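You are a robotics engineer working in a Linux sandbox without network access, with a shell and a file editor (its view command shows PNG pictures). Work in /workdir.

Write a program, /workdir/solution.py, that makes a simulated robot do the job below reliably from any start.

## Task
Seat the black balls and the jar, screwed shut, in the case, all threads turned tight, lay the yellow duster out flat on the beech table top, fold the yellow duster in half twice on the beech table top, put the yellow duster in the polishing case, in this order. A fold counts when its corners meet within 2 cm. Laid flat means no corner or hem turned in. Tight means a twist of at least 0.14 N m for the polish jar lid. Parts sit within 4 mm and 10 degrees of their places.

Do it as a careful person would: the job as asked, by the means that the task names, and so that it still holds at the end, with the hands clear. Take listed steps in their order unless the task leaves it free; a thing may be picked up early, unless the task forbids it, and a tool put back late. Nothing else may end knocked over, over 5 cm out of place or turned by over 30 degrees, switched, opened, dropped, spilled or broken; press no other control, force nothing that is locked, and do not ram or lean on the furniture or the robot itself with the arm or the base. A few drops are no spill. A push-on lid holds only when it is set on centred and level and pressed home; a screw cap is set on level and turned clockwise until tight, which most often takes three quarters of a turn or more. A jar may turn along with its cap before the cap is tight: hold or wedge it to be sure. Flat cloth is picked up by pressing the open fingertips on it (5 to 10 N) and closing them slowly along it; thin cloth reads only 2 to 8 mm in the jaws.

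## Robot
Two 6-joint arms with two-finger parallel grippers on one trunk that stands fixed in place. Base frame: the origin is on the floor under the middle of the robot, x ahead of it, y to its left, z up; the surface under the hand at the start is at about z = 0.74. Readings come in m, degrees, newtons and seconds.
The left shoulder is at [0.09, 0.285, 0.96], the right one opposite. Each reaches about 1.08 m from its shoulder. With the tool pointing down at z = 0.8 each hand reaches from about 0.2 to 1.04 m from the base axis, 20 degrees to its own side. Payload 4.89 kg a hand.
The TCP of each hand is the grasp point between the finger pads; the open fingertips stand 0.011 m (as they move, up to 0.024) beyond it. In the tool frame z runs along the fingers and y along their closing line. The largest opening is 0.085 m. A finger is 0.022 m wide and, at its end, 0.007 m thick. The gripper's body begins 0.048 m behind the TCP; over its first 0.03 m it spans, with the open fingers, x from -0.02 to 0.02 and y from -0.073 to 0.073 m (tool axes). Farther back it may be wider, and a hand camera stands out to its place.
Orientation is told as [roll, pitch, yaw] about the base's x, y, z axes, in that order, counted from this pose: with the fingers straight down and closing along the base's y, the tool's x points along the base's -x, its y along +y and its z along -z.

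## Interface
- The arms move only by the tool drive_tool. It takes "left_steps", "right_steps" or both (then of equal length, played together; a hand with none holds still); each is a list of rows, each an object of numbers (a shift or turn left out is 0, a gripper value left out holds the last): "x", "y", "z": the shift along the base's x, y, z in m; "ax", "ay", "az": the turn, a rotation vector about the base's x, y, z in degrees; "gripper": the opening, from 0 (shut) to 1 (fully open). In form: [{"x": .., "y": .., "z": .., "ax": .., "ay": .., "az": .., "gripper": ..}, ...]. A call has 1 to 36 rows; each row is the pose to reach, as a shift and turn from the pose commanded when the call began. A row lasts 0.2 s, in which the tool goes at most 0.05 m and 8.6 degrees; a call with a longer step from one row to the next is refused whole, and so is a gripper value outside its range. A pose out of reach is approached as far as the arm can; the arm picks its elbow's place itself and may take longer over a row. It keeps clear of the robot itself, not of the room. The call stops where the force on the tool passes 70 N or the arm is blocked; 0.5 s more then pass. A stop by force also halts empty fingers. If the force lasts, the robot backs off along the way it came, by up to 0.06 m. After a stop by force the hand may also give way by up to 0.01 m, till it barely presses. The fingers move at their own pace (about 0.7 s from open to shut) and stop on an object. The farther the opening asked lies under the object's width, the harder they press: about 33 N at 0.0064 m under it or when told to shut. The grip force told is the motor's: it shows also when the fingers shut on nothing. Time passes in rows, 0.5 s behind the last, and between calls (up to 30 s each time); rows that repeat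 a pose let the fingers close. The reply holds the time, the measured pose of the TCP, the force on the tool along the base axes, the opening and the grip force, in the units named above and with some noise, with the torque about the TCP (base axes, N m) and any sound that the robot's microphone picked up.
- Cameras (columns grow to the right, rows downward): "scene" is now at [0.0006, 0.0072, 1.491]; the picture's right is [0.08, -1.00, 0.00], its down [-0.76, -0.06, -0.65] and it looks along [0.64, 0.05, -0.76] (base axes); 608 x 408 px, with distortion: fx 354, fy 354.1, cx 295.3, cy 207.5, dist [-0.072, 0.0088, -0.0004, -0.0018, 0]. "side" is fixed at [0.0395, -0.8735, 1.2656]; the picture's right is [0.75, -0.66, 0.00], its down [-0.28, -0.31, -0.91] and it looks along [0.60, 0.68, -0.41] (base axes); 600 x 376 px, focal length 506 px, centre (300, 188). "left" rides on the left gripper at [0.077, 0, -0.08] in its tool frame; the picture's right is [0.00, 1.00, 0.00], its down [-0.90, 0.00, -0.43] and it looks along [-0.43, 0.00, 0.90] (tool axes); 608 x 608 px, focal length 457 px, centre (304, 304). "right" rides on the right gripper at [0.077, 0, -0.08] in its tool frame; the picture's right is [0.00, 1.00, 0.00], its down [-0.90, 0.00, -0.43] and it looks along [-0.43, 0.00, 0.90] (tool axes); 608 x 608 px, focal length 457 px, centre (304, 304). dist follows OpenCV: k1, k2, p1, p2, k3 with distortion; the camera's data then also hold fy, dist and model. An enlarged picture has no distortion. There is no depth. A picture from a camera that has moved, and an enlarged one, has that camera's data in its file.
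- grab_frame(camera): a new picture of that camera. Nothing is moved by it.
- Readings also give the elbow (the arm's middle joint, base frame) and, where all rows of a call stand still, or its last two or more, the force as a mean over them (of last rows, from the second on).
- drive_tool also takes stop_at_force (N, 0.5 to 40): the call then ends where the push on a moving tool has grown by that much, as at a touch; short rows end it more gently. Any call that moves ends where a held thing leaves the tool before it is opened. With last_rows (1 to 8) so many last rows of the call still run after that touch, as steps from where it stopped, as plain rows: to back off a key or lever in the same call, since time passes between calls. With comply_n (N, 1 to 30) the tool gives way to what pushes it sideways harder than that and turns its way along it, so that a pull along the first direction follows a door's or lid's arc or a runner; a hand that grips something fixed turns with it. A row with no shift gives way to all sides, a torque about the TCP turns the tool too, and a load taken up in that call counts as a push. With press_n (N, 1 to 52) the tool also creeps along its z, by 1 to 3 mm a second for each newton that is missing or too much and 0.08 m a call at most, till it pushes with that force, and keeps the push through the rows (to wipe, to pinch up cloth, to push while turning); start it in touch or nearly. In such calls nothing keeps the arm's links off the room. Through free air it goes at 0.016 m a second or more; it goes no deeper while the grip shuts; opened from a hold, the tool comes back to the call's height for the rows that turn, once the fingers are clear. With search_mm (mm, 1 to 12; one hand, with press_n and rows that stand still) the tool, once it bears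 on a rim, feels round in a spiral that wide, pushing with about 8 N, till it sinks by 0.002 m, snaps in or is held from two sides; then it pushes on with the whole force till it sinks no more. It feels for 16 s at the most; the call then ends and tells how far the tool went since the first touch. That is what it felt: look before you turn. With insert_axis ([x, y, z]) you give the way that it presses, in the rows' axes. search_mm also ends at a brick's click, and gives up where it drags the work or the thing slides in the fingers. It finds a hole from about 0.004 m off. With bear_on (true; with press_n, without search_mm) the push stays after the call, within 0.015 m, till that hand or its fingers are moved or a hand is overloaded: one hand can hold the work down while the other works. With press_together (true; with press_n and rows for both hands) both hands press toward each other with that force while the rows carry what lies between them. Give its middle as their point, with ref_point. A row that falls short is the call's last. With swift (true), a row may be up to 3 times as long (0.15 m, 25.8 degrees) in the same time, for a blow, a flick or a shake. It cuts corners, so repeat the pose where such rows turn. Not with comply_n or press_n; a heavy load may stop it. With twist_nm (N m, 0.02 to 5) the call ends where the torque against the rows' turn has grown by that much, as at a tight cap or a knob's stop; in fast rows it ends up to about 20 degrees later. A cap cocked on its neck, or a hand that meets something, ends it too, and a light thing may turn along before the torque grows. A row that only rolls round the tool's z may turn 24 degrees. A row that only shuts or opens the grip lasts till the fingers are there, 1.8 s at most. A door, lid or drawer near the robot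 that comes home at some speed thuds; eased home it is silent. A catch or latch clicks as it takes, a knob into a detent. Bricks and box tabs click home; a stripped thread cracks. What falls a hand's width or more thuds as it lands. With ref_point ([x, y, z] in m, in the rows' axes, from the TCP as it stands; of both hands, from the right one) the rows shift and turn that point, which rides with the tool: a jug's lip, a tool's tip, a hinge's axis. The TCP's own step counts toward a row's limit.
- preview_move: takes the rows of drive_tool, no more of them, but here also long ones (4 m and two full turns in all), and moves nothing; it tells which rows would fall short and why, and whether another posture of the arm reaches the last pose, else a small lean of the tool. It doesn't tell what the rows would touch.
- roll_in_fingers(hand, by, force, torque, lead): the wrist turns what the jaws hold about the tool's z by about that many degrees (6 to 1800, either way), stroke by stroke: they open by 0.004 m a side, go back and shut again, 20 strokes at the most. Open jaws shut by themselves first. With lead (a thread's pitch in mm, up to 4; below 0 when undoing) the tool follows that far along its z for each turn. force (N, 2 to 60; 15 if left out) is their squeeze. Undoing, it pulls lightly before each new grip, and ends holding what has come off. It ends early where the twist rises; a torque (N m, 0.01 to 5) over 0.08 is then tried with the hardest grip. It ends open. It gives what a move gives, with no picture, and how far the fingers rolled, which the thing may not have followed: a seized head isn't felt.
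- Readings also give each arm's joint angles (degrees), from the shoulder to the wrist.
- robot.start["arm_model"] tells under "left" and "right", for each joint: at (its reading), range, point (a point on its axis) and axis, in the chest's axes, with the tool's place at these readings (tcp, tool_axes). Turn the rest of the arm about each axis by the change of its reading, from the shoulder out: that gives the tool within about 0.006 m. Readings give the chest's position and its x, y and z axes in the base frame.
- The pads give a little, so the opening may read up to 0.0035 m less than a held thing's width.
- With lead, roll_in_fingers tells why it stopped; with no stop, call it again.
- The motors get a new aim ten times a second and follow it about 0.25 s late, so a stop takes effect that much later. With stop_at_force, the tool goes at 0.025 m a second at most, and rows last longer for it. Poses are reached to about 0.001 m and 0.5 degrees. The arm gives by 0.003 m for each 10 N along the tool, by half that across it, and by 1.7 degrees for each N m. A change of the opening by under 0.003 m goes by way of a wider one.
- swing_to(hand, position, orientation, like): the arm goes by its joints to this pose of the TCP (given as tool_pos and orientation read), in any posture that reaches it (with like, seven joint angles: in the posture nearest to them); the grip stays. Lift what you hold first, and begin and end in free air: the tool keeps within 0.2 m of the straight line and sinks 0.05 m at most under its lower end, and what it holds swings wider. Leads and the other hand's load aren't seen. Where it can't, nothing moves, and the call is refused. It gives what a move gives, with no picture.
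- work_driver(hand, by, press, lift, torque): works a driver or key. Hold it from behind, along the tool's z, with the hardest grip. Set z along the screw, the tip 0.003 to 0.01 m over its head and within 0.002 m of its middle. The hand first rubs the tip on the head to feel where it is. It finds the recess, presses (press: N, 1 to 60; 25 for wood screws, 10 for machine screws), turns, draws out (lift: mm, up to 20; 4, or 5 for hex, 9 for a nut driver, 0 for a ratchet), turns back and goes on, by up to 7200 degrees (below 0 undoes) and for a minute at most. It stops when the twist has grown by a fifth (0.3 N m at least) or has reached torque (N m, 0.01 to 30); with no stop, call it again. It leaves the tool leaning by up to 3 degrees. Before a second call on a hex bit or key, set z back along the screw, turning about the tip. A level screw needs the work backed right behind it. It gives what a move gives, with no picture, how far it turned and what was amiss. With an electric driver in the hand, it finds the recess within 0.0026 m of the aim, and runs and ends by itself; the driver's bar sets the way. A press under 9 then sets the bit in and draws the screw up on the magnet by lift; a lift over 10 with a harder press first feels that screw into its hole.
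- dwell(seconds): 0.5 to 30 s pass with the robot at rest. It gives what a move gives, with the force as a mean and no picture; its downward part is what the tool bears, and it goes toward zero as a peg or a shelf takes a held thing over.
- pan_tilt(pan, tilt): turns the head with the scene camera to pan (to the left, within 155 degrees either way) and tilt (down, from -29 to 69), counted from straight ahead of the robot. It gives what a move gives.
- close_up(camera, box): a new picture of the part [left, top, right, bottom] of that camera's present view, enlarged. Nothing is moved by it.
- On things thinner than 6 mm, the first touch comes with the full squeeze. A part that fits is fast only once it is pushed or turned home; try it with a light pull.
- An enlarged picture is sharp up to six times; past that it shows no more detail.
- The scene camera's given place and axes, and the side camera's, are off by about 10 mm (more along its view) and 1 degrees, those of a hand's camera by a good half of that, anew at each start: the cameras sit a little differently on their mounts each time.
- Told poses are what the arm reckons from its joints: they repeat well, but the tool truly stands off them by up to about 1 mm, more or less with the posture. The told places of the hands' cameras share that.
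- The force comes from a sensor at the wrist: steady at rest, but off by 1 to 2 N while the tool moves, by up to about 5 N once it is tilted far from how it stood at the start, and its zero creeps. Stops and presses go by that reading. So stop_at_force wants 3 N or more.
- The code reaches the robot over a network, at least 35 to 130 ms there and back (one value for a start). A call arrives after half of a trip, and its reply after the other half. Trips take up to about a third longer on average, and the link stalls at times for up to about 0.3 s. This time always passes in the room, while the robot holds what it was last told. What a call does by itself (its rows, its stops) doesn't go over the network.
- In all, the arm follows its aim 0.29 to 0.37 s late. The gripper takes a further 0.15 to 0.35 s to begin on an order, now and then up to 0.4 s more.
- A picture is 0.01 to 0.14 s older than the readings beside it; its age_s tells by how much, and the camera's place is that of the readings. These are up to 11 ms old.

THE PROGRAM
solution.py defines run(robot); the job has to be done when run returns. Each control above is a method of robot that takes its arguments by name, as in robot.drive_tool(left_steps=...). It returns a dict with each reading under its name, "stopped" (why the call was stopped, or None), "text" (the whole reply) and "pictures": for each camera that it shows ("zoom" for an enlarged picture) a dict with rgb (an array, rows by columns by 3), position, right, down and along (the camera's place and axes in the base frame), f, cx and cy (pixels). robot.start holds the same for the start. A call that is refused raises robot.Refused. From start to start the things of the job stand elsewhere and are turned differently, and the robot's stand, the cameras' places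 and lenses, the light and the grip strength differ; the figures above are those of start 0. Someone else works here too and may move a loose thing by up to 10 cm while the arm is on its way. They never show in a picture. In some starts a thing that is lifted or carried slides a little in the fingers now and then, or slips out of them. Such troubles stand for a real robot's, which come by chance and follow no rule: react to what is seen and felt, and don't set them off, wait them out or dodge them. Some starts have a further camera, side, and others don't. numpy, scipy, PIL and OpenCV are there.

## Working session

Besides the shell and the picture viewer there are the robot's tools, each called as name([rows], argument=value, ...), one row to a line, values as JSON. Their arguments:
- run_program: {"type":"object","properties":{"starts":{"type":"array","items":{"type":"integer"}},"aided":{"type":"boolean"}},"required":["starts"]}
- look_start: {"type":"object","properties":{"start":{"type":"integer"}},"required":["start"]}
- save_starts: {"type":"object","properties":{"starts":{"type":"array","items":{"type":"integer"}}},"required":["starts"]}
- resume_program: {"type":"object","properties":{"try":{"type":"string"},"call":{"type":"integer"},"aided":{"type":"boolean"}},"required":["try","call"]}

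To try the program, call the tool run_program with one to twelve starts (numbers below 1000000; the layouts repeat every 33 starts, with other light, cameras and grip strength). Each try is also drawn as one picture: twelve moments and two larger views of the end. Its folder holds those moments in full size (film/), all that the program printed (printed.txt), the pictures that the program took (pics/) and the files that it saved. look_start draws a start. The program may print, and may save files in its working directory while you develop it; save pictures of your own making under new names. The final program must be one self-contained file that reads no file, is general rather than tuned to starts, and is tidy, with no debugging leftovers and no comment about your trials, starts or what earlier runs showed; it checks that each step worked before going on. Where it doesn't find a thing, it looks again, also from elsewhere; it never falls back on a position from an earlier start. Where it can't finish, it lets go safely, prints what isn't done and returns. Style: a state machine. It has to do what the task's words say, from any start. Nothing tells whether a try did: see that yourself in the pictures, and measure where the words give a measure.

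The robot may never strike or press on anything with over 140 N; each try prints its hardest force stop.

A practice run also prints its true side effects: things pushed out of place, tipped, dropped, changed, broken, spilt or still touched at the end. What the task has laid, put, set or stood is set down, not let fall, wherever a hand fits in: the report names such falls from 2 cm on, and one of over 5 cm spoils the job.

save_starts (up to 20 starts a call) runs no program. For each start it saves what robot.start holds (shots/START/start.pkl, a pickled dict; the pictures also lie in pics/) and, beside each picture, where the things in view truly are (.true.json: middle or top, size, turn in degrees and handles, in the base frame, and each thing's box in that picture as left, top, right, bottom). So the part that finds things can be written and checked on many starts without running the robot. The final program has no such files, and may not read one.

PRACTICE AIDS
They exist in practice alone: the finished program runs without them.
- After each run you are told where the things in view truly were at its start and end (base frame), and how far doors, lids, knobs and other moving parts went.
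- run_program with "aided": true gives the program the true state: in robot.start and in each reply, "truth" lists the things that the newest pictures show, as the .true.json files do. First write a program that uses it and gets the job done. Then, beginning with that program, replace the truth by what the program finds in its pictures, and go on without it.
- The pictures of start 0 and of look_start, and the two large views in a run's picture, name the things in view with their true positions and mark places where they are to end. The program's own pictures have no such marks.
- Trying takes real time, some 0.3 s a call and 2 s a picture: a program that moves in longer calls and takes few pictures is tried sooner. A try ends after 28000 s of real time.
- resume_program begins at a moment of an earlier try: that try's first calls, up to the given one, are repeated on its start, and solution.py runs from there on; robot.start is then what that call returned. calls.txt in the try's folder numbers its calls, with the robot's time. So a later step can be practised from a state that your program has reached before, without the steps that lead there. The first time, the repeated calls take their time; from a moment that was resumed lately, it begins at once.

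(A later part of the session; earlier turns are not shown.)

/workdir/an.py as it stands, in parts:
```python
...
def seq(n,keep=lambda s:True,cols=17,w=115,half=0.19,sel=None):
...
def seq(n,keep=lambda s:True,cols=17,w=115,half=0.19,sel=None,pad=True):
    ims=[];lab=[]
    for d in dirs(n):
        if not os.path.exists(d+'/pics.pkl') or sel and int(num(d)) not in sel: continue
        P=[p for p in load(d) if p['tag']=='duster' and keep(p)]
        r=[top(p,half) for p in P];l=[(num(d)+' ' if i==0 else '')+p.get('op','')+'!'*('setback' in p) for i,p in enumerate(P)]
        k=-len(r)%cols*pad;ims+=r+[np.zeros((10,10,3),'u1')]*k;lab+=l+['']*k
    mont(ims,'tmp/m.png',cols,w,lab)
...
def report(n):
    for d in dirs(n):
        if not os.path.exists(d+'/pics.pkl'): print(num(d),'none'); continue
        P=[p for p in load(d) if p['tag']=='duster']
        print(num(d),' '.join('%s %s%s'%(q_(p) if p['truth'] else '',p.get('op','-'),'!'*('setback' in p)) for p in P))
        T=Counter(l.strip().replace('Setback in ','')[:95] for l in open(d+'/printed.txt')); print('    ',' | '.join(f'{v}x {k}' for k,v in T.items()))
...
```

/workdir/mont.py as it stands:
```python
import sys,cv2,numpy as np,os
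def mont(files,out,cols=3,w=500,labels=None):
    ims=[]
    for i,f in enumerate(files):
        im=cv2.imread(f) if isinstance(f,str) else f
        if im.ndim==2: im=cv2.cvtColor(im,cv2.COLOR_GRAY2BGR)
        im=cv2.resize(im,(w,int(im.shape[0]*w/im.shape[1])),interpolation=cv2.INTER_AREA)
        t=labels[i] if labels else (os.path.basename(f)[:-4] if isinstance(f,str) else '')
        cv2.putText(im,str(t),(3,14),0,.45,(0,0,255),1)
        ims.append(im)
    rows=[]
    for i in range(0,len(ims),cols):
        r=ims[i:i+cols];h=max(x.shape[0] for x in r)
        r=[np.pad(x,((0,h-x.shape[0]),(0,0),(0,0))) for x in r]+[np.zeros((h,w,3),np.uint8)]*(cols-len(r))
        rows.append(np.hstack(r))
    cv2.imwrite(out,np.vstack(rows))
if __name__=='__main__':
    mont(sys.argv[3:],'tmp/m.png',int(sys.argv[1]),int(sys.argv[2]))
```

```bash
cd /workdir; python3 -c "
from an import *
report(48); seq(48,cols=20,w=98)"
```

```text
165 57 pair 106 slide 91 pair! 16 pair 47 slide 37 pair! 38 pair 218 pair 275 tug 279 fold1 10 slide 10 fold2 24 slide 23 stow 18 single! 5 single 49 slide 60 pair 66 slide 69 pair 106 slide 107 pair 261 smooth 267 pair 279 smooth 287 fold1 9 slide 10 fold2 19 slide 19 stow 19 -
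     1x seating the jar: the jar is no longer where it was seen | 1x seating the jar: the jar slid in the fingers | 1x laying the duster flat: stopped in row 11 (left hand): the held thing left the tool; the comman | 2x laying the duster flat: the fingers have no hold of the duster | 1x CUT
167 125 slide 127 pair! 110 slide 113 pair 241 slide 226 pair 180 slide 158 pair! 148 pair 244 slide 217 pair 270 slide 202 slide 173 pair 254 slide 172 pair 272 smooth 279 tug 281 fold1! 20 single! 16 single! 18 single 37 slide 34 pair 251 smooth 254 slide 182 pair 289 tug 289 fold1 6 slide 13 fold2 8 slide 8 stow 15 -
     1x seating the jar: stopped in row 12 (right hand): the held thing left the tool; the commanded po | 4x laying the duster flat: the fingers have no hold of the duster | 1x the first fold: stopped in row 7 (left hand): the held thing left the tool; the commanded pose  | 1x CUT
169 112 pair 121 slide 121 pair 270 pair! 275 slide 162 pair 281 fold1 6 slide 6 fold2 8 slide 8 stow 10 single! 4 single 12 pair 283 fold1 5 slide 5 fold2 10 slide 11 stow 12 single! 2 single 18 slide 23 pair! 17 pair! 20 pair! 20 pair! 21 -
     7x laying the duster flat: the fingers have no hold of the duster | 1x CUT
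171 79 pair 109 slide 108 pair 252 smooth 264 pair 285 smooth 290 fold1 10 slide 10 fold2 13 slide 14 stow 13 single 82 pair 55 pair 276 smooth 276 pair! 278 pair! 260 pair 275 fold1 26 slide 16 pair 13 slide 10 pair 273 smooth 273 pair 279 -
     2x laying the duster flat: the fingers have no hold of the duster | 1x CUT
173 106 pair 87 slide 80 pair 239 smooth 242 pair 290 fold1 4 slide 6 fold2 6 slide 6 stow 12 -
     1x The job is done.
175 91 slide 83 slide 82 pair 176 slide 175 pair 151 slide 139 slide 143 pair 161 slide 162 slide 160 pair 269 smooth 287 fold1 6 slide 5 fold2 12 slide 11 stow 16 single 30 slide 23 pair 271 smooth 285 slide 245 pair 275 slide 251 pair 275 smooth 280 tug 285 tug 275 pair 280 -
     1x CUT
178 99 pair 153 slide 159 pair 235 slide 233 pair 279 smooth 249 slide 154 pair 285 slide 197 pair 265 smooth 276 slide 231 pair 281 tug 287 fold1 186 single 110 slide 118 pair 278 smooth 284 fold1 3 slide 6 fold2 15 slide 14 stow 11 -
     1x seating the balls: the case's rims do not show | 1x seating the jar: the case's rims do not show | 1x seating the jar: stopped in row 8 (right hand): the held thing left the tool; the commanded pos | 1x seating the jar: the jar is not held as it should be | 1x screwing the jar shut: the case's rims do not show | 1x The job is done.
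182 104 slide 97 pair 158 pair 284 smooth 287 fold1 12 slide 8 fold2 34 slide 33 stow 31 single! 4 single! 5 single 150 slide 142 pair 126 pair 287 smooth 268 pair 283 fold1 205 slide 32 pair 275 smooth 276 pair! 269 pair! 254 pair 274 pair 279 tug 280 pair 288 fold1 6 slide 6 fold2 109 -
     4x laying the duster flat: the fingers have no hold of the duster | 1x CUT
185 105 slide 105 pair 95 slide 106 pair 207 slide 201 pair 237 smooth 241 slide 160 pair 284 smooth 284 fold1 17 slide 14 pair 22 single! 25 single 35 slide 39 pair 104 slide 165 pair 207 slide 188 pair! 190 slide 159 pair 277 smooth 279 pair 275 smooth 277 -
     1x laying the duster flat: stopped in row 29 (left hand): the held thing left the tool; the comman | 1x laying the duster flat: the fingers have no hold of the duster | 1x CUT
189 105 pair 60 slide 51 pair 93 slide 95 pair 42 slide 42 pair 235 smooth 230 slide 186 pair 287 fold1 17 single 43 slide 22 pair 180 slide 170 pair! 156 slide 138 pair 207 slide 192 pair 254 smooth 254 slide 206 pair 273 smooth 275 slide 225 slide 229 -
     1x laying the duster flat: the fingers have no hold of the duster | 1x CUT
193 70 pair 21 pair 135 slide 119 pair 284 fold1 25 slide 36 fold2 19 slide 17 stow 16 single 9 pair 4 pair 4 slide 7 pair 272 smooth 285 tug 287 fold1 7 slide 3 pair 4 slide 4 pair 8 single 48 pair 236 smooth 231 -
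     1x seating the jar: the jar slid in the fingers | 1x screwing the jar shut: the lid is not held as it should be | 1x CUT
196 109 slide 98 pair 108 slide 118 pair 263 smooth 263 slide 241 pair! 233 slide 218 pair 287 tug 289 fold1 10 slide 10 fold2 17 slide 18 single 4 slide 4 pair 8 slide 8 pair 163 slide 160 pair 205 smooth 209 slide 213 pair 274 -
     1x seating the balls: the ball is not held as it should be | 1x laying the duster flat: the fingers have no hold of the duster | 1x CUT
```

View /workdir/tmp/m.png

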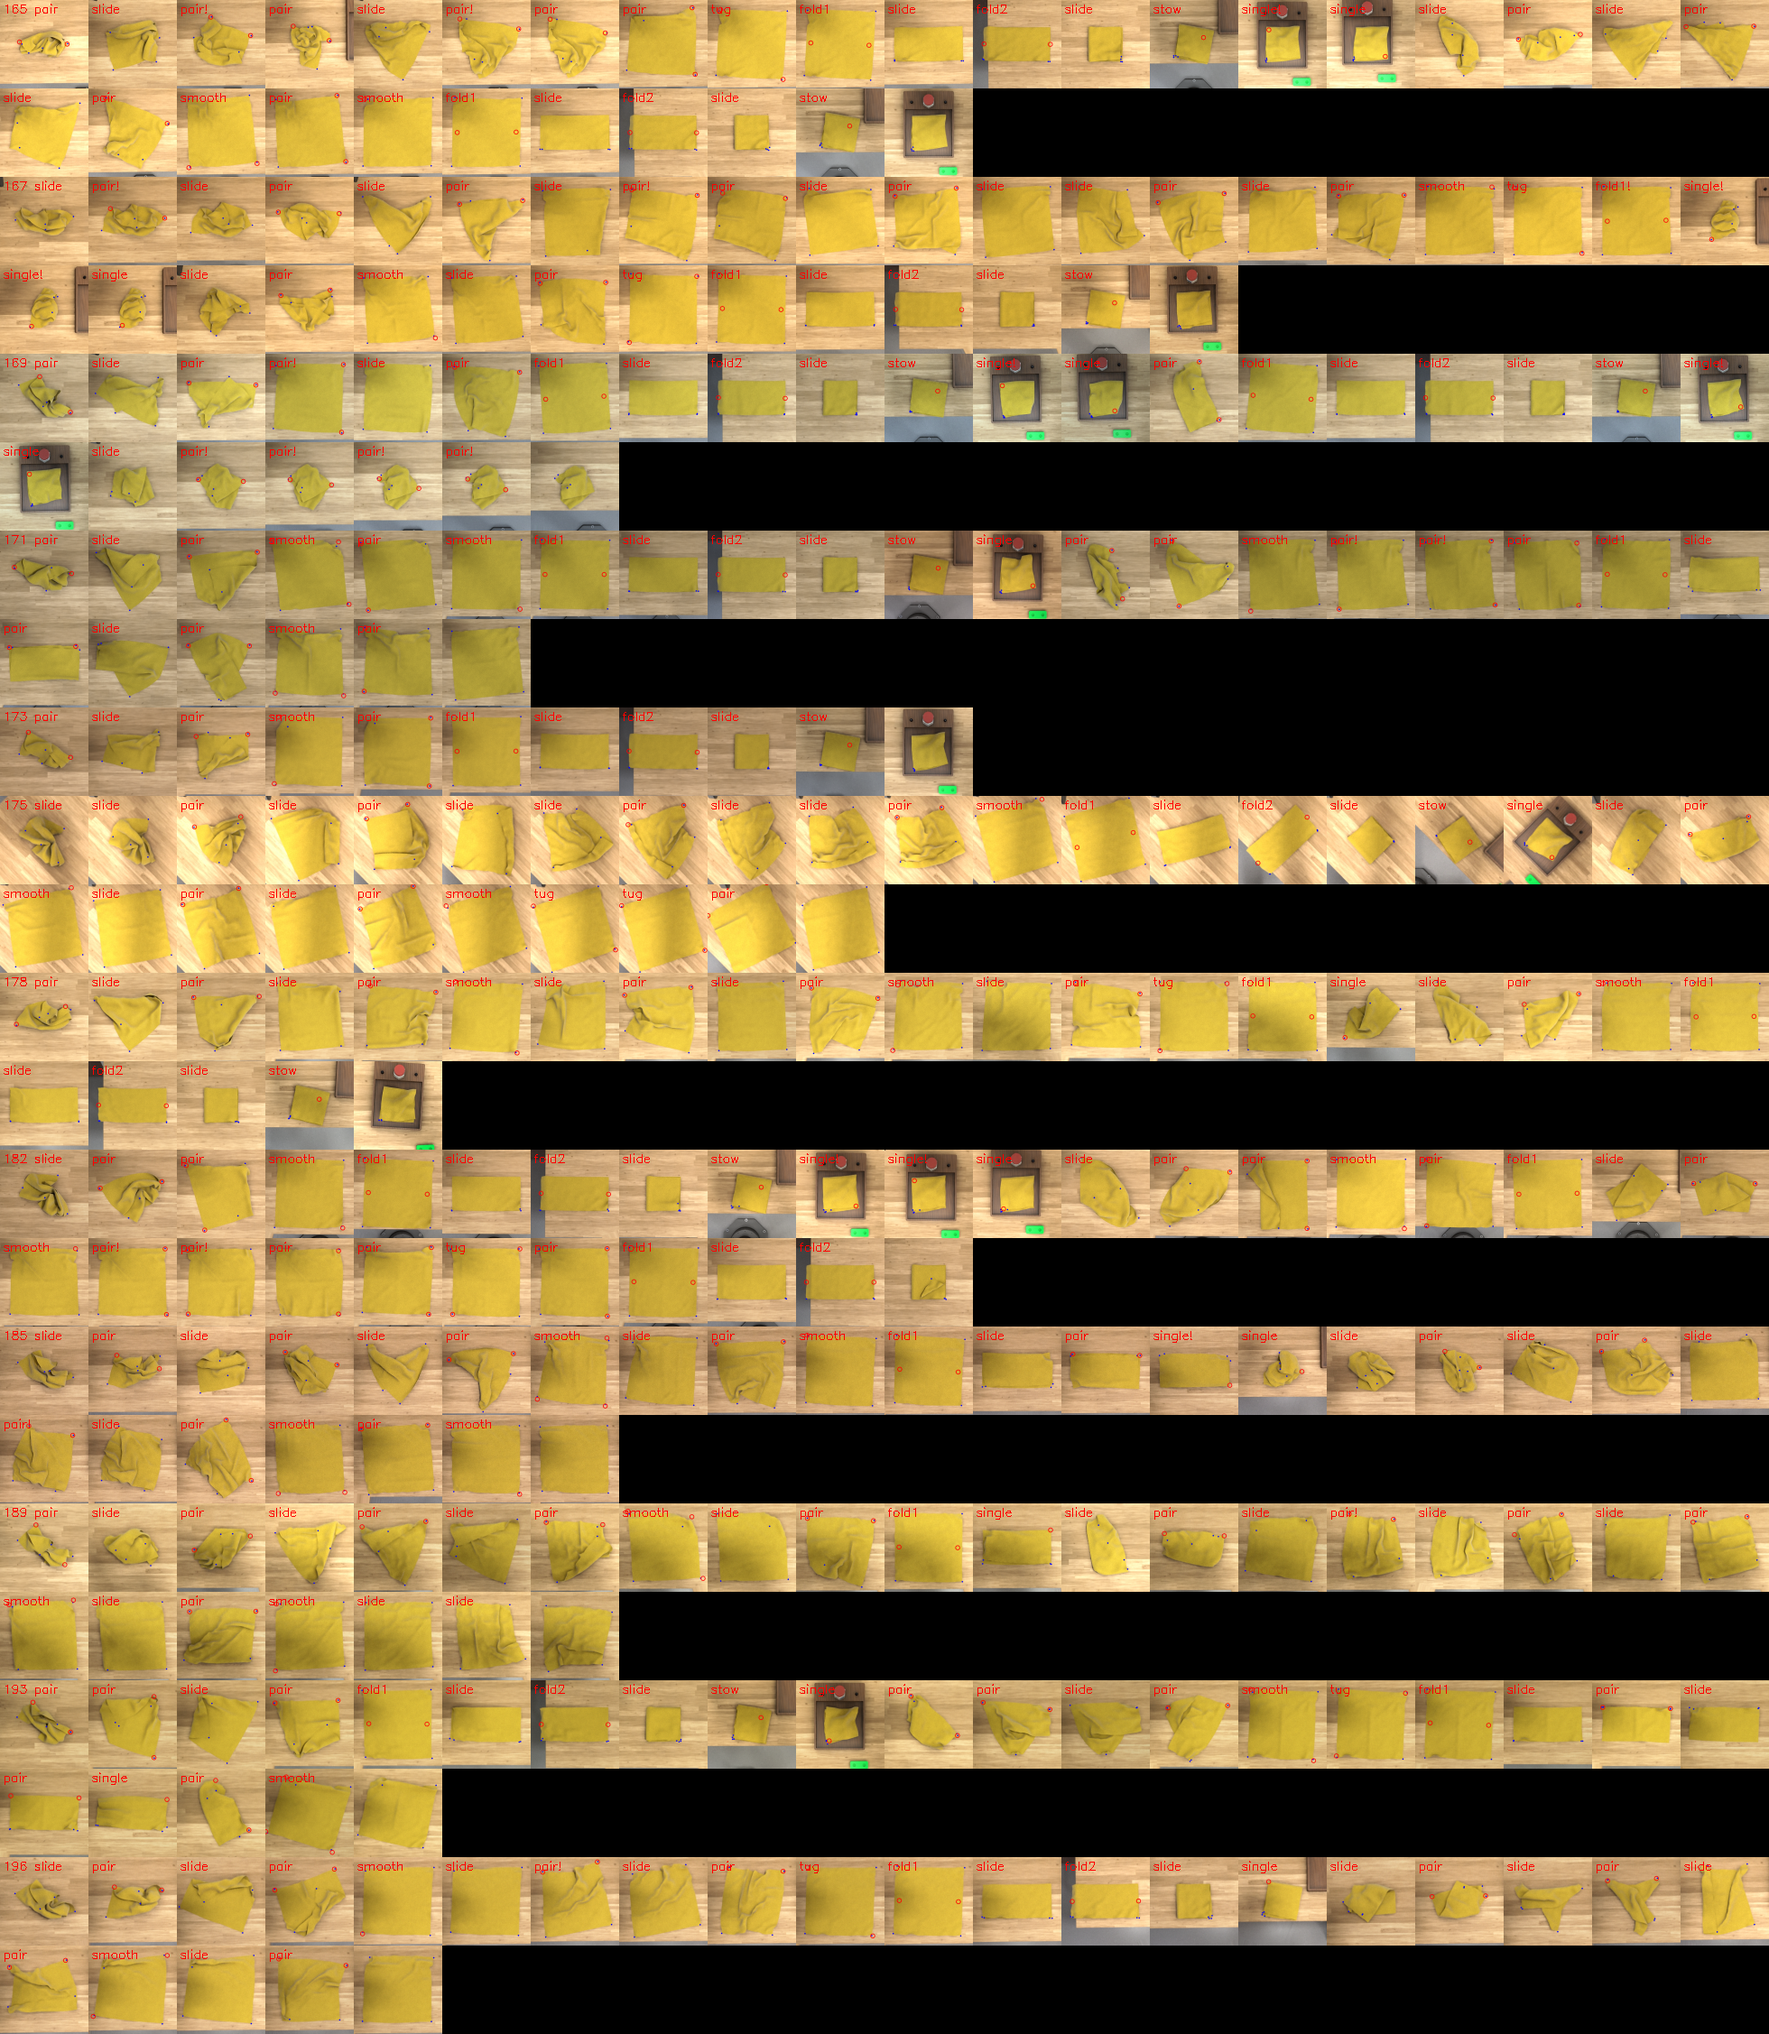

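```bash
cd /workdir && wc -l src/*.py && cat src/a_core.py src/e_duster.py
```

```text
  343 src/a_core.py
  133 src/b_view.py
   62 src/c_find.py
  124 src/d_parts.py
   63 src/dbg.py
  118 src/e_duster.py
   88 src/f_bench.py
  266 src/g_parts.py
  223 src/h_fingers.py
  337 src/i_folder.py
  129 src/j_job.py
 1886 total
"""Packs the polishing case: both balls, the jar screwed shut, then the duster, spread and folded twice.

Lengths are in metres and angles in degrees, in the base frame. A pose is (x, y, z, yaw, lean_x, lean_y):
the TCP, the tool's turn about the vertical, and the horizontal way and amount by which the fingers lean.
"""
import contextlib
import enum
import functools
import itertools
import math
from collections import Counter, namedtuple

import cv2
import numpy as np
from scipy import ndimage
from scipy.optimize import least_squares, minimize
from scipy.spatial.distance import cdist
from scipy.spatial.transform import Rotation

HANDS = ("left", "right")
OTHER = {"left": "right", "right": "left"}
UP = np.array([0.0, 0.0, 1.0])

# The robot
TOOL_DOWN = np.diag([-1.0, 1.0, -1.0])
CAMERA_PLACE = np.array([0.077, 0.0, -0.08])
CAMERA_AXES = np.array([[0.0, 1.0, 0.0], [-0.9026, 0.0, -0.4305], [-0.4305, 0.0, 0.9026]]).T
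FULL_OPEN = 0.085
FINGER_HALF_WIDTH = 0.011
TRUNK_ROOM = 0.33
ROW_KEYS = ("x", "y", "z", "ax", "ay", "az")
MAX_ROWS = 36

# The things
TABLE_Z = 0.74
BALL_RADIUS = 0.0064
REST_LIFT = 0.0048
JAR_FLATS, JAR_SHOULDER, JAR_HEIGHT, POLISH_RADIUS = 0.042, 0.034, 0.045, 0.0147
LID_RADIUS, LID_HEIGHT, THREAD_DEPTH = 0.0205, 0.012, 0.005
CASE_HALF, CASE_HEIGHT, CASE_FLOOR = np.array([0.1385, 0.1043]), 0.020, 0.005
TRAY_AT, TRAY_HALF = np.array([-0.034, 0.0]), 0.0975
POCKET_AT = np.array([0.0922, 0.0])
SOCKETS_AT = np.array([[0.0922, 0.07], [0.0922, -0.07]])
DUSTER_SIDE = 0.293


class Setback(Exception):
    """A step did not work out; the state machine recovers and tries it again."""


# ---------------------------------------------------------------- geometry

def unit(vector):
    return vector / max(math.hypot(*vector), 1e-9)


def distance(a, b):
    return math.dist(a, b)


def heading(angle):
    return np.array([np.cos(np.radians(angle)), np.sin(np.radians(angle))])


def bearing(vector):
    return math.degrees(math.atan2(vector[1], vector[0]))


def wrap(angle, period=360.0):
    return (angle + period / 2) % period - period / 2


def above(points, height):
    """Points of the plan at a height over the table."""
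    points = np.asarray(points, float)[..., :2]
    return np.concatenate([points, np.full(points.shape[:-1] + (1,), TABLE_Z + height)], axis=-1)


def ring(centre, radius, count=24, start=0.0):
    return np.asarray(centre)[:2] + radius * heading(start + np.arange(count) * 360 / count).T


def rectangle(half):
    return np.array([[1, 1], [-1, 1], [-1, -1], [1, -1]]) * half


def midpoints(corners):
    return (corners + np.roll(corners, 1, axis=0)) / 2


def divided(rows, parts=4):
    """The rows, with others set in evenly between them."""
    return np.vstack([rows[:1]] + [np.linspace(a, b, parts + 1)[1:] for a, b in itertools.pairwise(rows)])


class Frame:
    """An origin and a direction in the plan."""

    def __init__(self, origin, angle):
        self.origin, self.angle = np.array(origin, float), float(angle)
        self.axes = np.array([heading(angle), heading(angle + 90)])

    def to_base(self, points):
        return self.origin + np.asarray(points) @ self.axes

    def to_local(self, points):
        return (np.asarray(points)[..., :2] - self.origin) @ self.axes.T


def rotation(vector):
    return cv2.Rodrigues(np.radians(vector))[0]


def tool_axes(pose):
    return rotation([pose[5], -pose[4], 0.0]) @ rotation([0.0, 0.0, pose[3]]) @ TOOL_DOWN


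def turn_between(pose, goal):
    return Rotation.from_matrix(tool_axes(goal) @ tool_axes(pose).T).as_rotvec(degrees=True)


def shifted(pose, shift):
    moved = np.array(pose, float)
    moved[:len(shift)] += shift
    return moved


def raised(pose, rise):
    return shifted(pose, UP * rise)


def tip_length(width):
    """How far the fingertips stand beyond the TCP; they swing on an arc as they close."""
    return 0.057 * np.sqrt(1 - (width / 0.114 - 0.103) ** 2) - 0.0329


def pose_with(offset, point, yaw, lean=(0.0, 0.0)):
    """The pose that brings a place given in tool axes to a point."""
    pose = np.r_[point, yaw, lean]
    return shifted(pose, -tool_axes(pose) @ offset)


def place_of(offset, pose):
    return pose[:3] + tool_axes(pose) @ offset


TIP = UP * tip_length(0.0)


# ---------------------------------------------------------------- arms

class Arm:
    """Reach and outline of one arm, taken from the robot's own joint model."""

    def __init__(self, model, chest):
        point, axis = np.array(model["point"]) + chest, np.array(model["axis"])
        tcp = np.array(model["tcp"]) + chest
        self.base = point[0]
        self.upper = np.linalg.norm(np.cross(point[3] - point[1], axis[1]))
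        self.fore = np.linalg.norm(np.cross(point[4] - point[3], axis[1]))
        self.inset = (point[5] - point[0]) @ axis[1]
        self.knuckle = abs((point[6] - point[5]) @ axis[5])
        self.tool = abs((tcp - point[5]) @ axis[6])

    def azimuth(self, point):
        out = np.asarray(point)[:2] - self.base[:2]
        return bearing(out) - np.degrees(math.asin(self.inset / max(math.hypot(*out), abs(self.inset))))

    def wrist(self, pose):
        """The three wrist joints, from the forearm's end to the tool's root."""
        along = tool_axes(pose)[:, 2]
        root = pose[:3] - self.tool * along
        x, y = heading(self.azimuth(root) + 90)
        middle = root - self.knuckle * unit(np.array([-along[2] * y, along[2] * x, along[0] * y - along[1] * x]))
        return middle - (self.inset * x, self.inset * y, 0.0), middle, root

    def spare(self, pose):
        """The stretch that the arm has left at a pose; below zero it is out of reach."""
        end, middle, root = self.wrist(pose)
        roughly = pose[3] - self.azimuth(root)
        roll = roughly + wrap(bearing((middle - root) @ tool_axes(pose)) - roughly)
        return self.upper + self.fore - 0.010 - distance(end, self.base) if abs(roll) < 165 else -1.0

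    def leaning(self, offset, point, yaw, lean=(0.0, 0.0), most=60):
        """Like pose_with, leaning outward as much as it takes to reach; None if that is too much."""
        out = heading(self.azimuth(point))
        for more in range(0, most + 1, 2):
            pose = pose_with(offset, point, yaw, lean + more * out)
            if self.spare(pose) >= 0:
                return pose
        return None

    def pitching(self, offset, point, yaw, tilt=0.0, most=34):
        """Like leaning, but about the fingers' closing line only, which thus stays level."""
        sense = np.sign(heading(yaw) @ heading(self.azimuth(point))) or 1.0
        for pitch in np.arange(tilt * sense, most + 1, 2) * sense:
            pose = pose_with(offset, point, yaw, pitch * heading(yaw))
            if min(self.spare(pose), self.spare(raised(pose, 0.04))) >= 0:
                return pose
        return None

    def lifted(self, pose, height):
        """A pose over the given one with the TCP at least this high, leaning as reach asks."""
        point = above(pose, max(height, pose[2] - TABLE_Z))
        reached = self.leaning(np.zeros(3), point, pose[3], pose[4:])
        return np.r_[point, pose[3:]] if reached is None else reached

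    def spheres(self, pose):
        """Centres and radii of spheres that cover the forearm, wrist, gripper and camera."""
        end, middle, root = self.wrist(pose)
        span, way = distance(end, self.base), unit(end - self.base)
        along = (span ** 2 + self.upper ** 2 - self.fore ** 2) / (2 * span)
        elbow = self.base + along * way + np.sqrt(max(self.upper ** 2 - along ** 2, 0)) * unit(UP - way * way[2])
        gripper = np.array([[0, 0, 0.01], [0, 0.03, -0.03], [0, -0.03, -0.03], [0, 0.035, -0.065],
                            [0, -0.035, -0.065], CAMERA_PLACE, [0, 0, -0.11], [0, 0, -0.15], [0, 0, -0.19]])
        centres = np.vstack([np.linspace(elbow, end, 7), (end + middle) / 2, middle, root,
                             pose[:3] + gripper @ tool_axes(pose).T])
        return centres, np.r_[[0.06] * 10, 0.02, [0.027] * 4, 0.03, [0.048] * 3]


class Rig:
    """The robot's calls, with its latest readings and the hand cameras' true mounts."""

    def __init__(self, robot):
        self.robot = robot
        self.readings = dict(robot.start)
        chest = np.array(robot.start["chest position"])
        self.arms = {hand: Arm(robot.start["arm_model"][hand], chest) for hand in HANDS}
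        self.mounts = {hand: np.zeros(6) for hand in HANDS}
        self.facing = 0.0

    def call(self, name, **arguments):
        reply = getattr(self.robot, name)(**arguments)
        self.readings.update(reply)
        DBG.call(self, name, arguments, reply)  #DBG
        return reply

    def width(self, hand):
        return self.readings[hand + "_width"]

    def force(self, hand):
        return np.array(self.readings[hand + "_ft_force"])

    def pose(self, hand):
        position = np.array(self.readings[hand + "_tool_pos"])
        turn = Rotation.from_euler("xyz", self.readings[hand + "_orientation"], degrees=True)
        along = turn.apply(-UP)
        lean = unit(along[:2]) * np.degrees(np.arctan2(np.linalg.norm(along[:2]), -along[2]))
        upright = Rotation.from_rotvec([-lean[1], lean[0], 0.0], degrees=True) * turn
        azimuth = self.arms[hand].azimuth(position)
        return np.r_[position, azimuth + wrap(upright.as_rotvec(degrees=True)[2] - azimuth), lean]

    def gap(self, poses):
        """The least room between the two arms at these poses."""
        (left, left_radii), (right, right_radii) = (self.arms[hand].spheres(poses[hand]) for hand in HANDS)
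        return (cdist(left, right) - left_radii[:, None] - right_radii).min()

    def follow(self, paths, pace=0.045, turn_pace=7.5, width=None, **options):
        """Moves the hands together through their lists of poses; returns why that was stopped, or None."""
        tracks = {hand: [self.pose(hand)] for hand in paths}
        for goals in zip(*paths.values()):
            legs = [(track[-1], goal) for track, goal in zip(tracks.values(), goals)]
            length = max(max(distance(a[:3], b[:3]) / pace, distance(a[3:], b[3:]) / turn_pace) for a, b in legs)
            for track, (a, b) in zip(tracks.values(), legs):
                track.extend(np.linspace(a, b, int(length) + 2)[1:])
        done, last = 0, len(next(iter(tracks.values()))) - 1
        while done < last:
            end = min(done + MAX_ROWS, last)
            while any(distance(pose[3:], track[done][3:]) > 150
                      for track in tracks.values() for pose in track[done:end + 1]):
                end -= 1
            steps = {hand + "_steps": [self.row(track[done], pose, width) for pose in track[done + 1:end + 1]]
                     for hand, track in tracks.items()}
            stopped = self.call("drive_tool", **steps, **options)["stopped"]
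            if stopped:
                return stopped
            done = end
        return None

    @staticmethod
    def row(origin, pose, width):
        row = dict(zip(ROW_KEYS, np.r_[pose[:3] - origin[:3], turn_between(origin, pose)].tolist()))
        if width is not None:
            row["gripper"] = float(np.clip(width / FULL_OPEN, 0, 1))
        return row

    def move_all(self, paths, **options):
        """Like follow, for moves that have to arrive."""
        if any(pose is None for path in paths.values() for pose in path):
            raise Setback("a pose is out of reach")
        stopped = self.follow(paths, **options)
        if stopped:
            raise Setback(stopped)
        for hand, path in paths.items():
            if distance(self.pose(hand)[:3], path[-1][:3]) > 0.015:
                raise Setback(f"the {hand} hand fell short of its goal")

    def move(self, hand, *path, **options):
        self.move_all({hand: path}, **options)

    def travel(self, goals, height=0.11, width=None):
        """Takes hands to poses by ways that keep this high over the table; a hand with none draws back."""
        if any(goal is None for goal in goals.values()):
            raise Setback("a pose is out of reach")
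        ways = {hand: self.way_to(hand, goals.get(hand, self.rest(hand)), height) for hand in HANDS}
        crossings = zip(*(np.linspace(*way[:2], 12)[1:] for way in ways.values()))
        if goals and any(self.gap(dict(zip(HANDS, poses))) < 0.015 for poses in crossings):
            self.travel({})
            ways = {hand: self.way_to(hand, goal, height) for hand, goal in goals.items()}
        self.move_all(ways, width=width)

    def way_to(self, hand, goal, height):
        return [self.arms[hand].lifted(pose, height) for pose in (self.pose(hand), goal)] + [goal]

    def rest(self, hand):
        """A hand's pose on its own side, out of the other's way and view."""
        arm = self.arms[hand]
        place = above(arm.base[:2] + 0.48 * heading(self.facing + (15 if hand == "left" else -15)), 0.3)
        return np.r_[place, arm.azimuth(place), 0, 0]

    def touch(self, hand, depth, force=4.0):
        """Sinks by at most this depth; tells whether the tool met something."""
        return bool(self.follow({hand: [raised(self.pose(hand), -depth)]}, pace=0.003, stop_at_force=force))

    def grip(self, hands, *widths, **options):
        rows = [{"gripper": float(np.clip(width / FULL_OPEN, 0, 1))} for width in widths]
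        self.call("drive_tool", **{hand + "_steps": rows for hand in hands}, **options)

    def view(self, hand):
        picture = self.call("grab_frame", camera=hand)["pictures"][hand]
        return View.of_hand(picture, self.pose(hand), self.mounts[hand])

    def sighting(self, hand, point, reach, yaw=None, lean=(0.0, 0.0)):
        """The pose whose camera sees a point from this far, clear of the fingers."""
        arm = self.arms[hand]
        offset = CAMERA_PLACE + reach * CAMERA_AXES @ unit(np.array([0.0, -0.17, 1.0]))
        return arm.leaning(offset, point, arm.azimuth(point) if yaw is None else yaw, np.array(lean))

    def look(self, hand, point, reach, yaw=None, lean=(0.0, 0.0)):
        self.travel({hand: self.sighting(hand, point, reach, yaw, lean)}, width=FULL_OPEN)
        self.call("dwell", seconds=0.5)
        return self.view(hand)


# ---------------------------------------------------------------- the duster in pictures

Tip = namedtuple("Tip", "point inward merit")
# For no, one and two folds: the least and the most for the short and the long sides, then the deepest dent
# at the cloth's own corners and the deepest that an upper layer's edge may lie inside the outline near them.
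NEAT = (((0.284, 0.284), (0.304, 0.304), 0.009, math.inf),
        ((0.138, 0.255), (0.153, 0.303), 0.016, 0.0135),
        ((0.128, 0.137), (0.156, 0.158), 0.0075, 0.0135))


def duster_mask(plan):
    tint = plan.yellow - plan.red
    possible = plan.seen & (plan.red > -0.25) & (plan.light > -2.0)
    surely = tint[possible & (tint > 0.28)]
    return possible & (tint > (np.clip(0.35 * np.median(surely), 0.14, 0.25) if len(surely) else 0.25))


def line_filter(angle):
    """A filter that tells by how much a thin line at this angle is darker than its sides."""
    along, across = Frame((0, 0), angle).to_local(np.mgrid[-10:11, -10:11].T).T
    weight = np.exp(-along ** 2 / 50 - across ** 2 / 3)
    kernel = weight * (across ** 2 - np.average(across ** 2, weights=weight))
    return np.float32(kernel / kernel[kernel > 0].sum())


def line_through(points):
    """The middle of a run of points, its direction from first to last, and their scatter about that line."""
    middle = points.mean(axis=0)
    _, spread, axes = np.linalg.svd(points - middle, full_matrices=False)
    return middle, axes[0] * np.sign(axes[0] @ (points[-1] - points[0])), spread[1] / np.sqrt(len(points))


def crossing(first, second):
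    along = np.linalg.lstsq(np.c_[first[1], -second[1]], second[0] - first[0], rcond=None)[0][0]
    return first[0] + along * first[1]


class Shape:
    """The outline of the duster as it lies."""

    def __init__(self, outline, plan):
        self.plan = plan
        self.outline = resampled(ndimage.gaussian_filter1d(outline, 1.0, axis=0, mode="wrap"), 0.001)
        self.centre = centroid(outline)
        self.cover = area(outline) / DUSTER_SIDE ** 2

    def is_whole(self):
        """Whether the outline keeps clear of the picture's edges and of the robot's own parts."""
        plan = self.plan
        hidden = (~plan.seen | (plan.light < -0.7) & (plan.yellow < -0.12)).astype(np.uint8)
        hidden = cv2.dilate(cv2.morphologyEx(hidden, cv2.MORPH_OPEN, plan.disc(0.012)), plan.disc(0.008))
        return plan.at(hidden, self.outline).sum() < 8

    def way_round(self, a, b):
        """The length of the shorter way along the outline from one point to another."""
        steps = np.ptp(cdist([a, b], self.outline).argmin(axis=1))
        return min(steps, len(self.outline) - steps) / 1000

    def skew(self, index, first, last):
        """How far the outline is off square at one of its points, judged over this range of steps either way."""
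        back, ahead = (line_through(self.outline[(index + sense * np.arange(first, last)) % len(self.outline)])[1]
                       for sense in (-1, 1))
        return min(abs(abs(wrap(bearing(back) - bearing(ahead))) - 87), 60)

    def tips(self):
        """The outline's points, each with the log of its chance to be a corner of the cloth: square and even."""
        inner = ndimage.binary_erosion(self.plan.inside(self.outline), iterations=4)
        cloth, shade = self.plan.points[inner], (self.plan.light + self.plan.red / 2)[inner]
        back, ahead = (np.roll(self.outline, shift, axis=0) - self.outline for shift in (12, -12))
        bend = np.linalg.norm(back + ahead, axis=1)
        tips = []
        for index in np.flatnonzero((bend > 0.006) & (bend == ndimage.maximum_filter1d(bend, 17, mode="wrap"))):
            point, inward = self.outline[index], unit(back[index] + ahead[index])
            near = shade[cdist([point], cloth)[0] < 0.035]
            if len(near) and depth_in(self.outline, point + 0.004 * inward) > 0:
                doubt = 0.022 * self.skew(index, 4, 32) + 0.039 * self.skew(index, 3, 16)
                doubt += 0.9 * np.log((near.std() + 0.001) / 0.11)
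                tips.append(Tip(point, inward, -np.logaddexp(0, doubt)))
        return tips

    def corners(self):
        """The corners of the four-sided figure that the outline's sides follow, anticlockwise."""
        frame, half = box_around(self.outline, 0.0)
        local = frame.to_local(self.outline) / half
        sides = []
        for angle in (0, 90, 180, 270):
            out, along = local @ heading(angle), abs(local @ heading(angle + 90))
            sides.append(line_through(self.outline[(out > along) & (along < 0.8)]))
        return np.array([crossing(sides[i], sides[(i + 1) % 4]) for i in range(4)])

    def inner_edges(self):
        """The points inside the outline at which the edge of an upper layer throws its line of shadow."""
        plan = self.plan
        light = np.log(plan.rgb[..., :2].sum(axis=-1, dtype=np.float32) + 16)
        lines = np.max([cv2.filter2D(light, -1, line_filter(angle)) for angle in range(0, 180, 15)], axis=0)
        return plan.points[(lines > 0.055) & ndimage.binary_erosion(plan.inside(self.outline), iterations=4)]

    def is_folded(self, spines):
        """Whether this is the duster laid flat and then neatly halved, with a spine toward each of these bearings."""
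        if not 0.85 < self.cover * 2 ** len(spines) < 1.2:
            return False
        corners = self.corners()
        sides = np.sort(np.linalg.norm(corners - np.roll(corners, 1, axis=0), axis=1))
        own = sorted(corners, key=sum(map(heading, spines), np.zeros(2)).dot)[:4 >> len(spines)]
        dent = max(-depth_in(self.outline, corner) for corner in own)
        edges = self.inner_edges()
        step = max((depth_in(corners, point) for point in edges[cdist(edges, own).min(axis=1) < 0.06]), default=0.0)
        DBG.note(sides=sides, dent=dent, step=step)  #DBG
        least, most, *deepest = NEAT[len(spines)]
        return (sides[::2] > least).all() and (np.r_[sides[1::2], dent, step] < np.r_[most, deepest]).all()


def find_duster(view, centre, half=0.34, scale=0.001):
    """The duster's shape in a view, or None."""
    plan = Plan(view, centre, half, scale, height=0.002)
    blobs = plan.blobs(duster_mask(plan), speck=0.003, crack=0.003)
    return Shape(blobs[0], plan) if blobs and area(blobs[0]) > 0.003 else None
```

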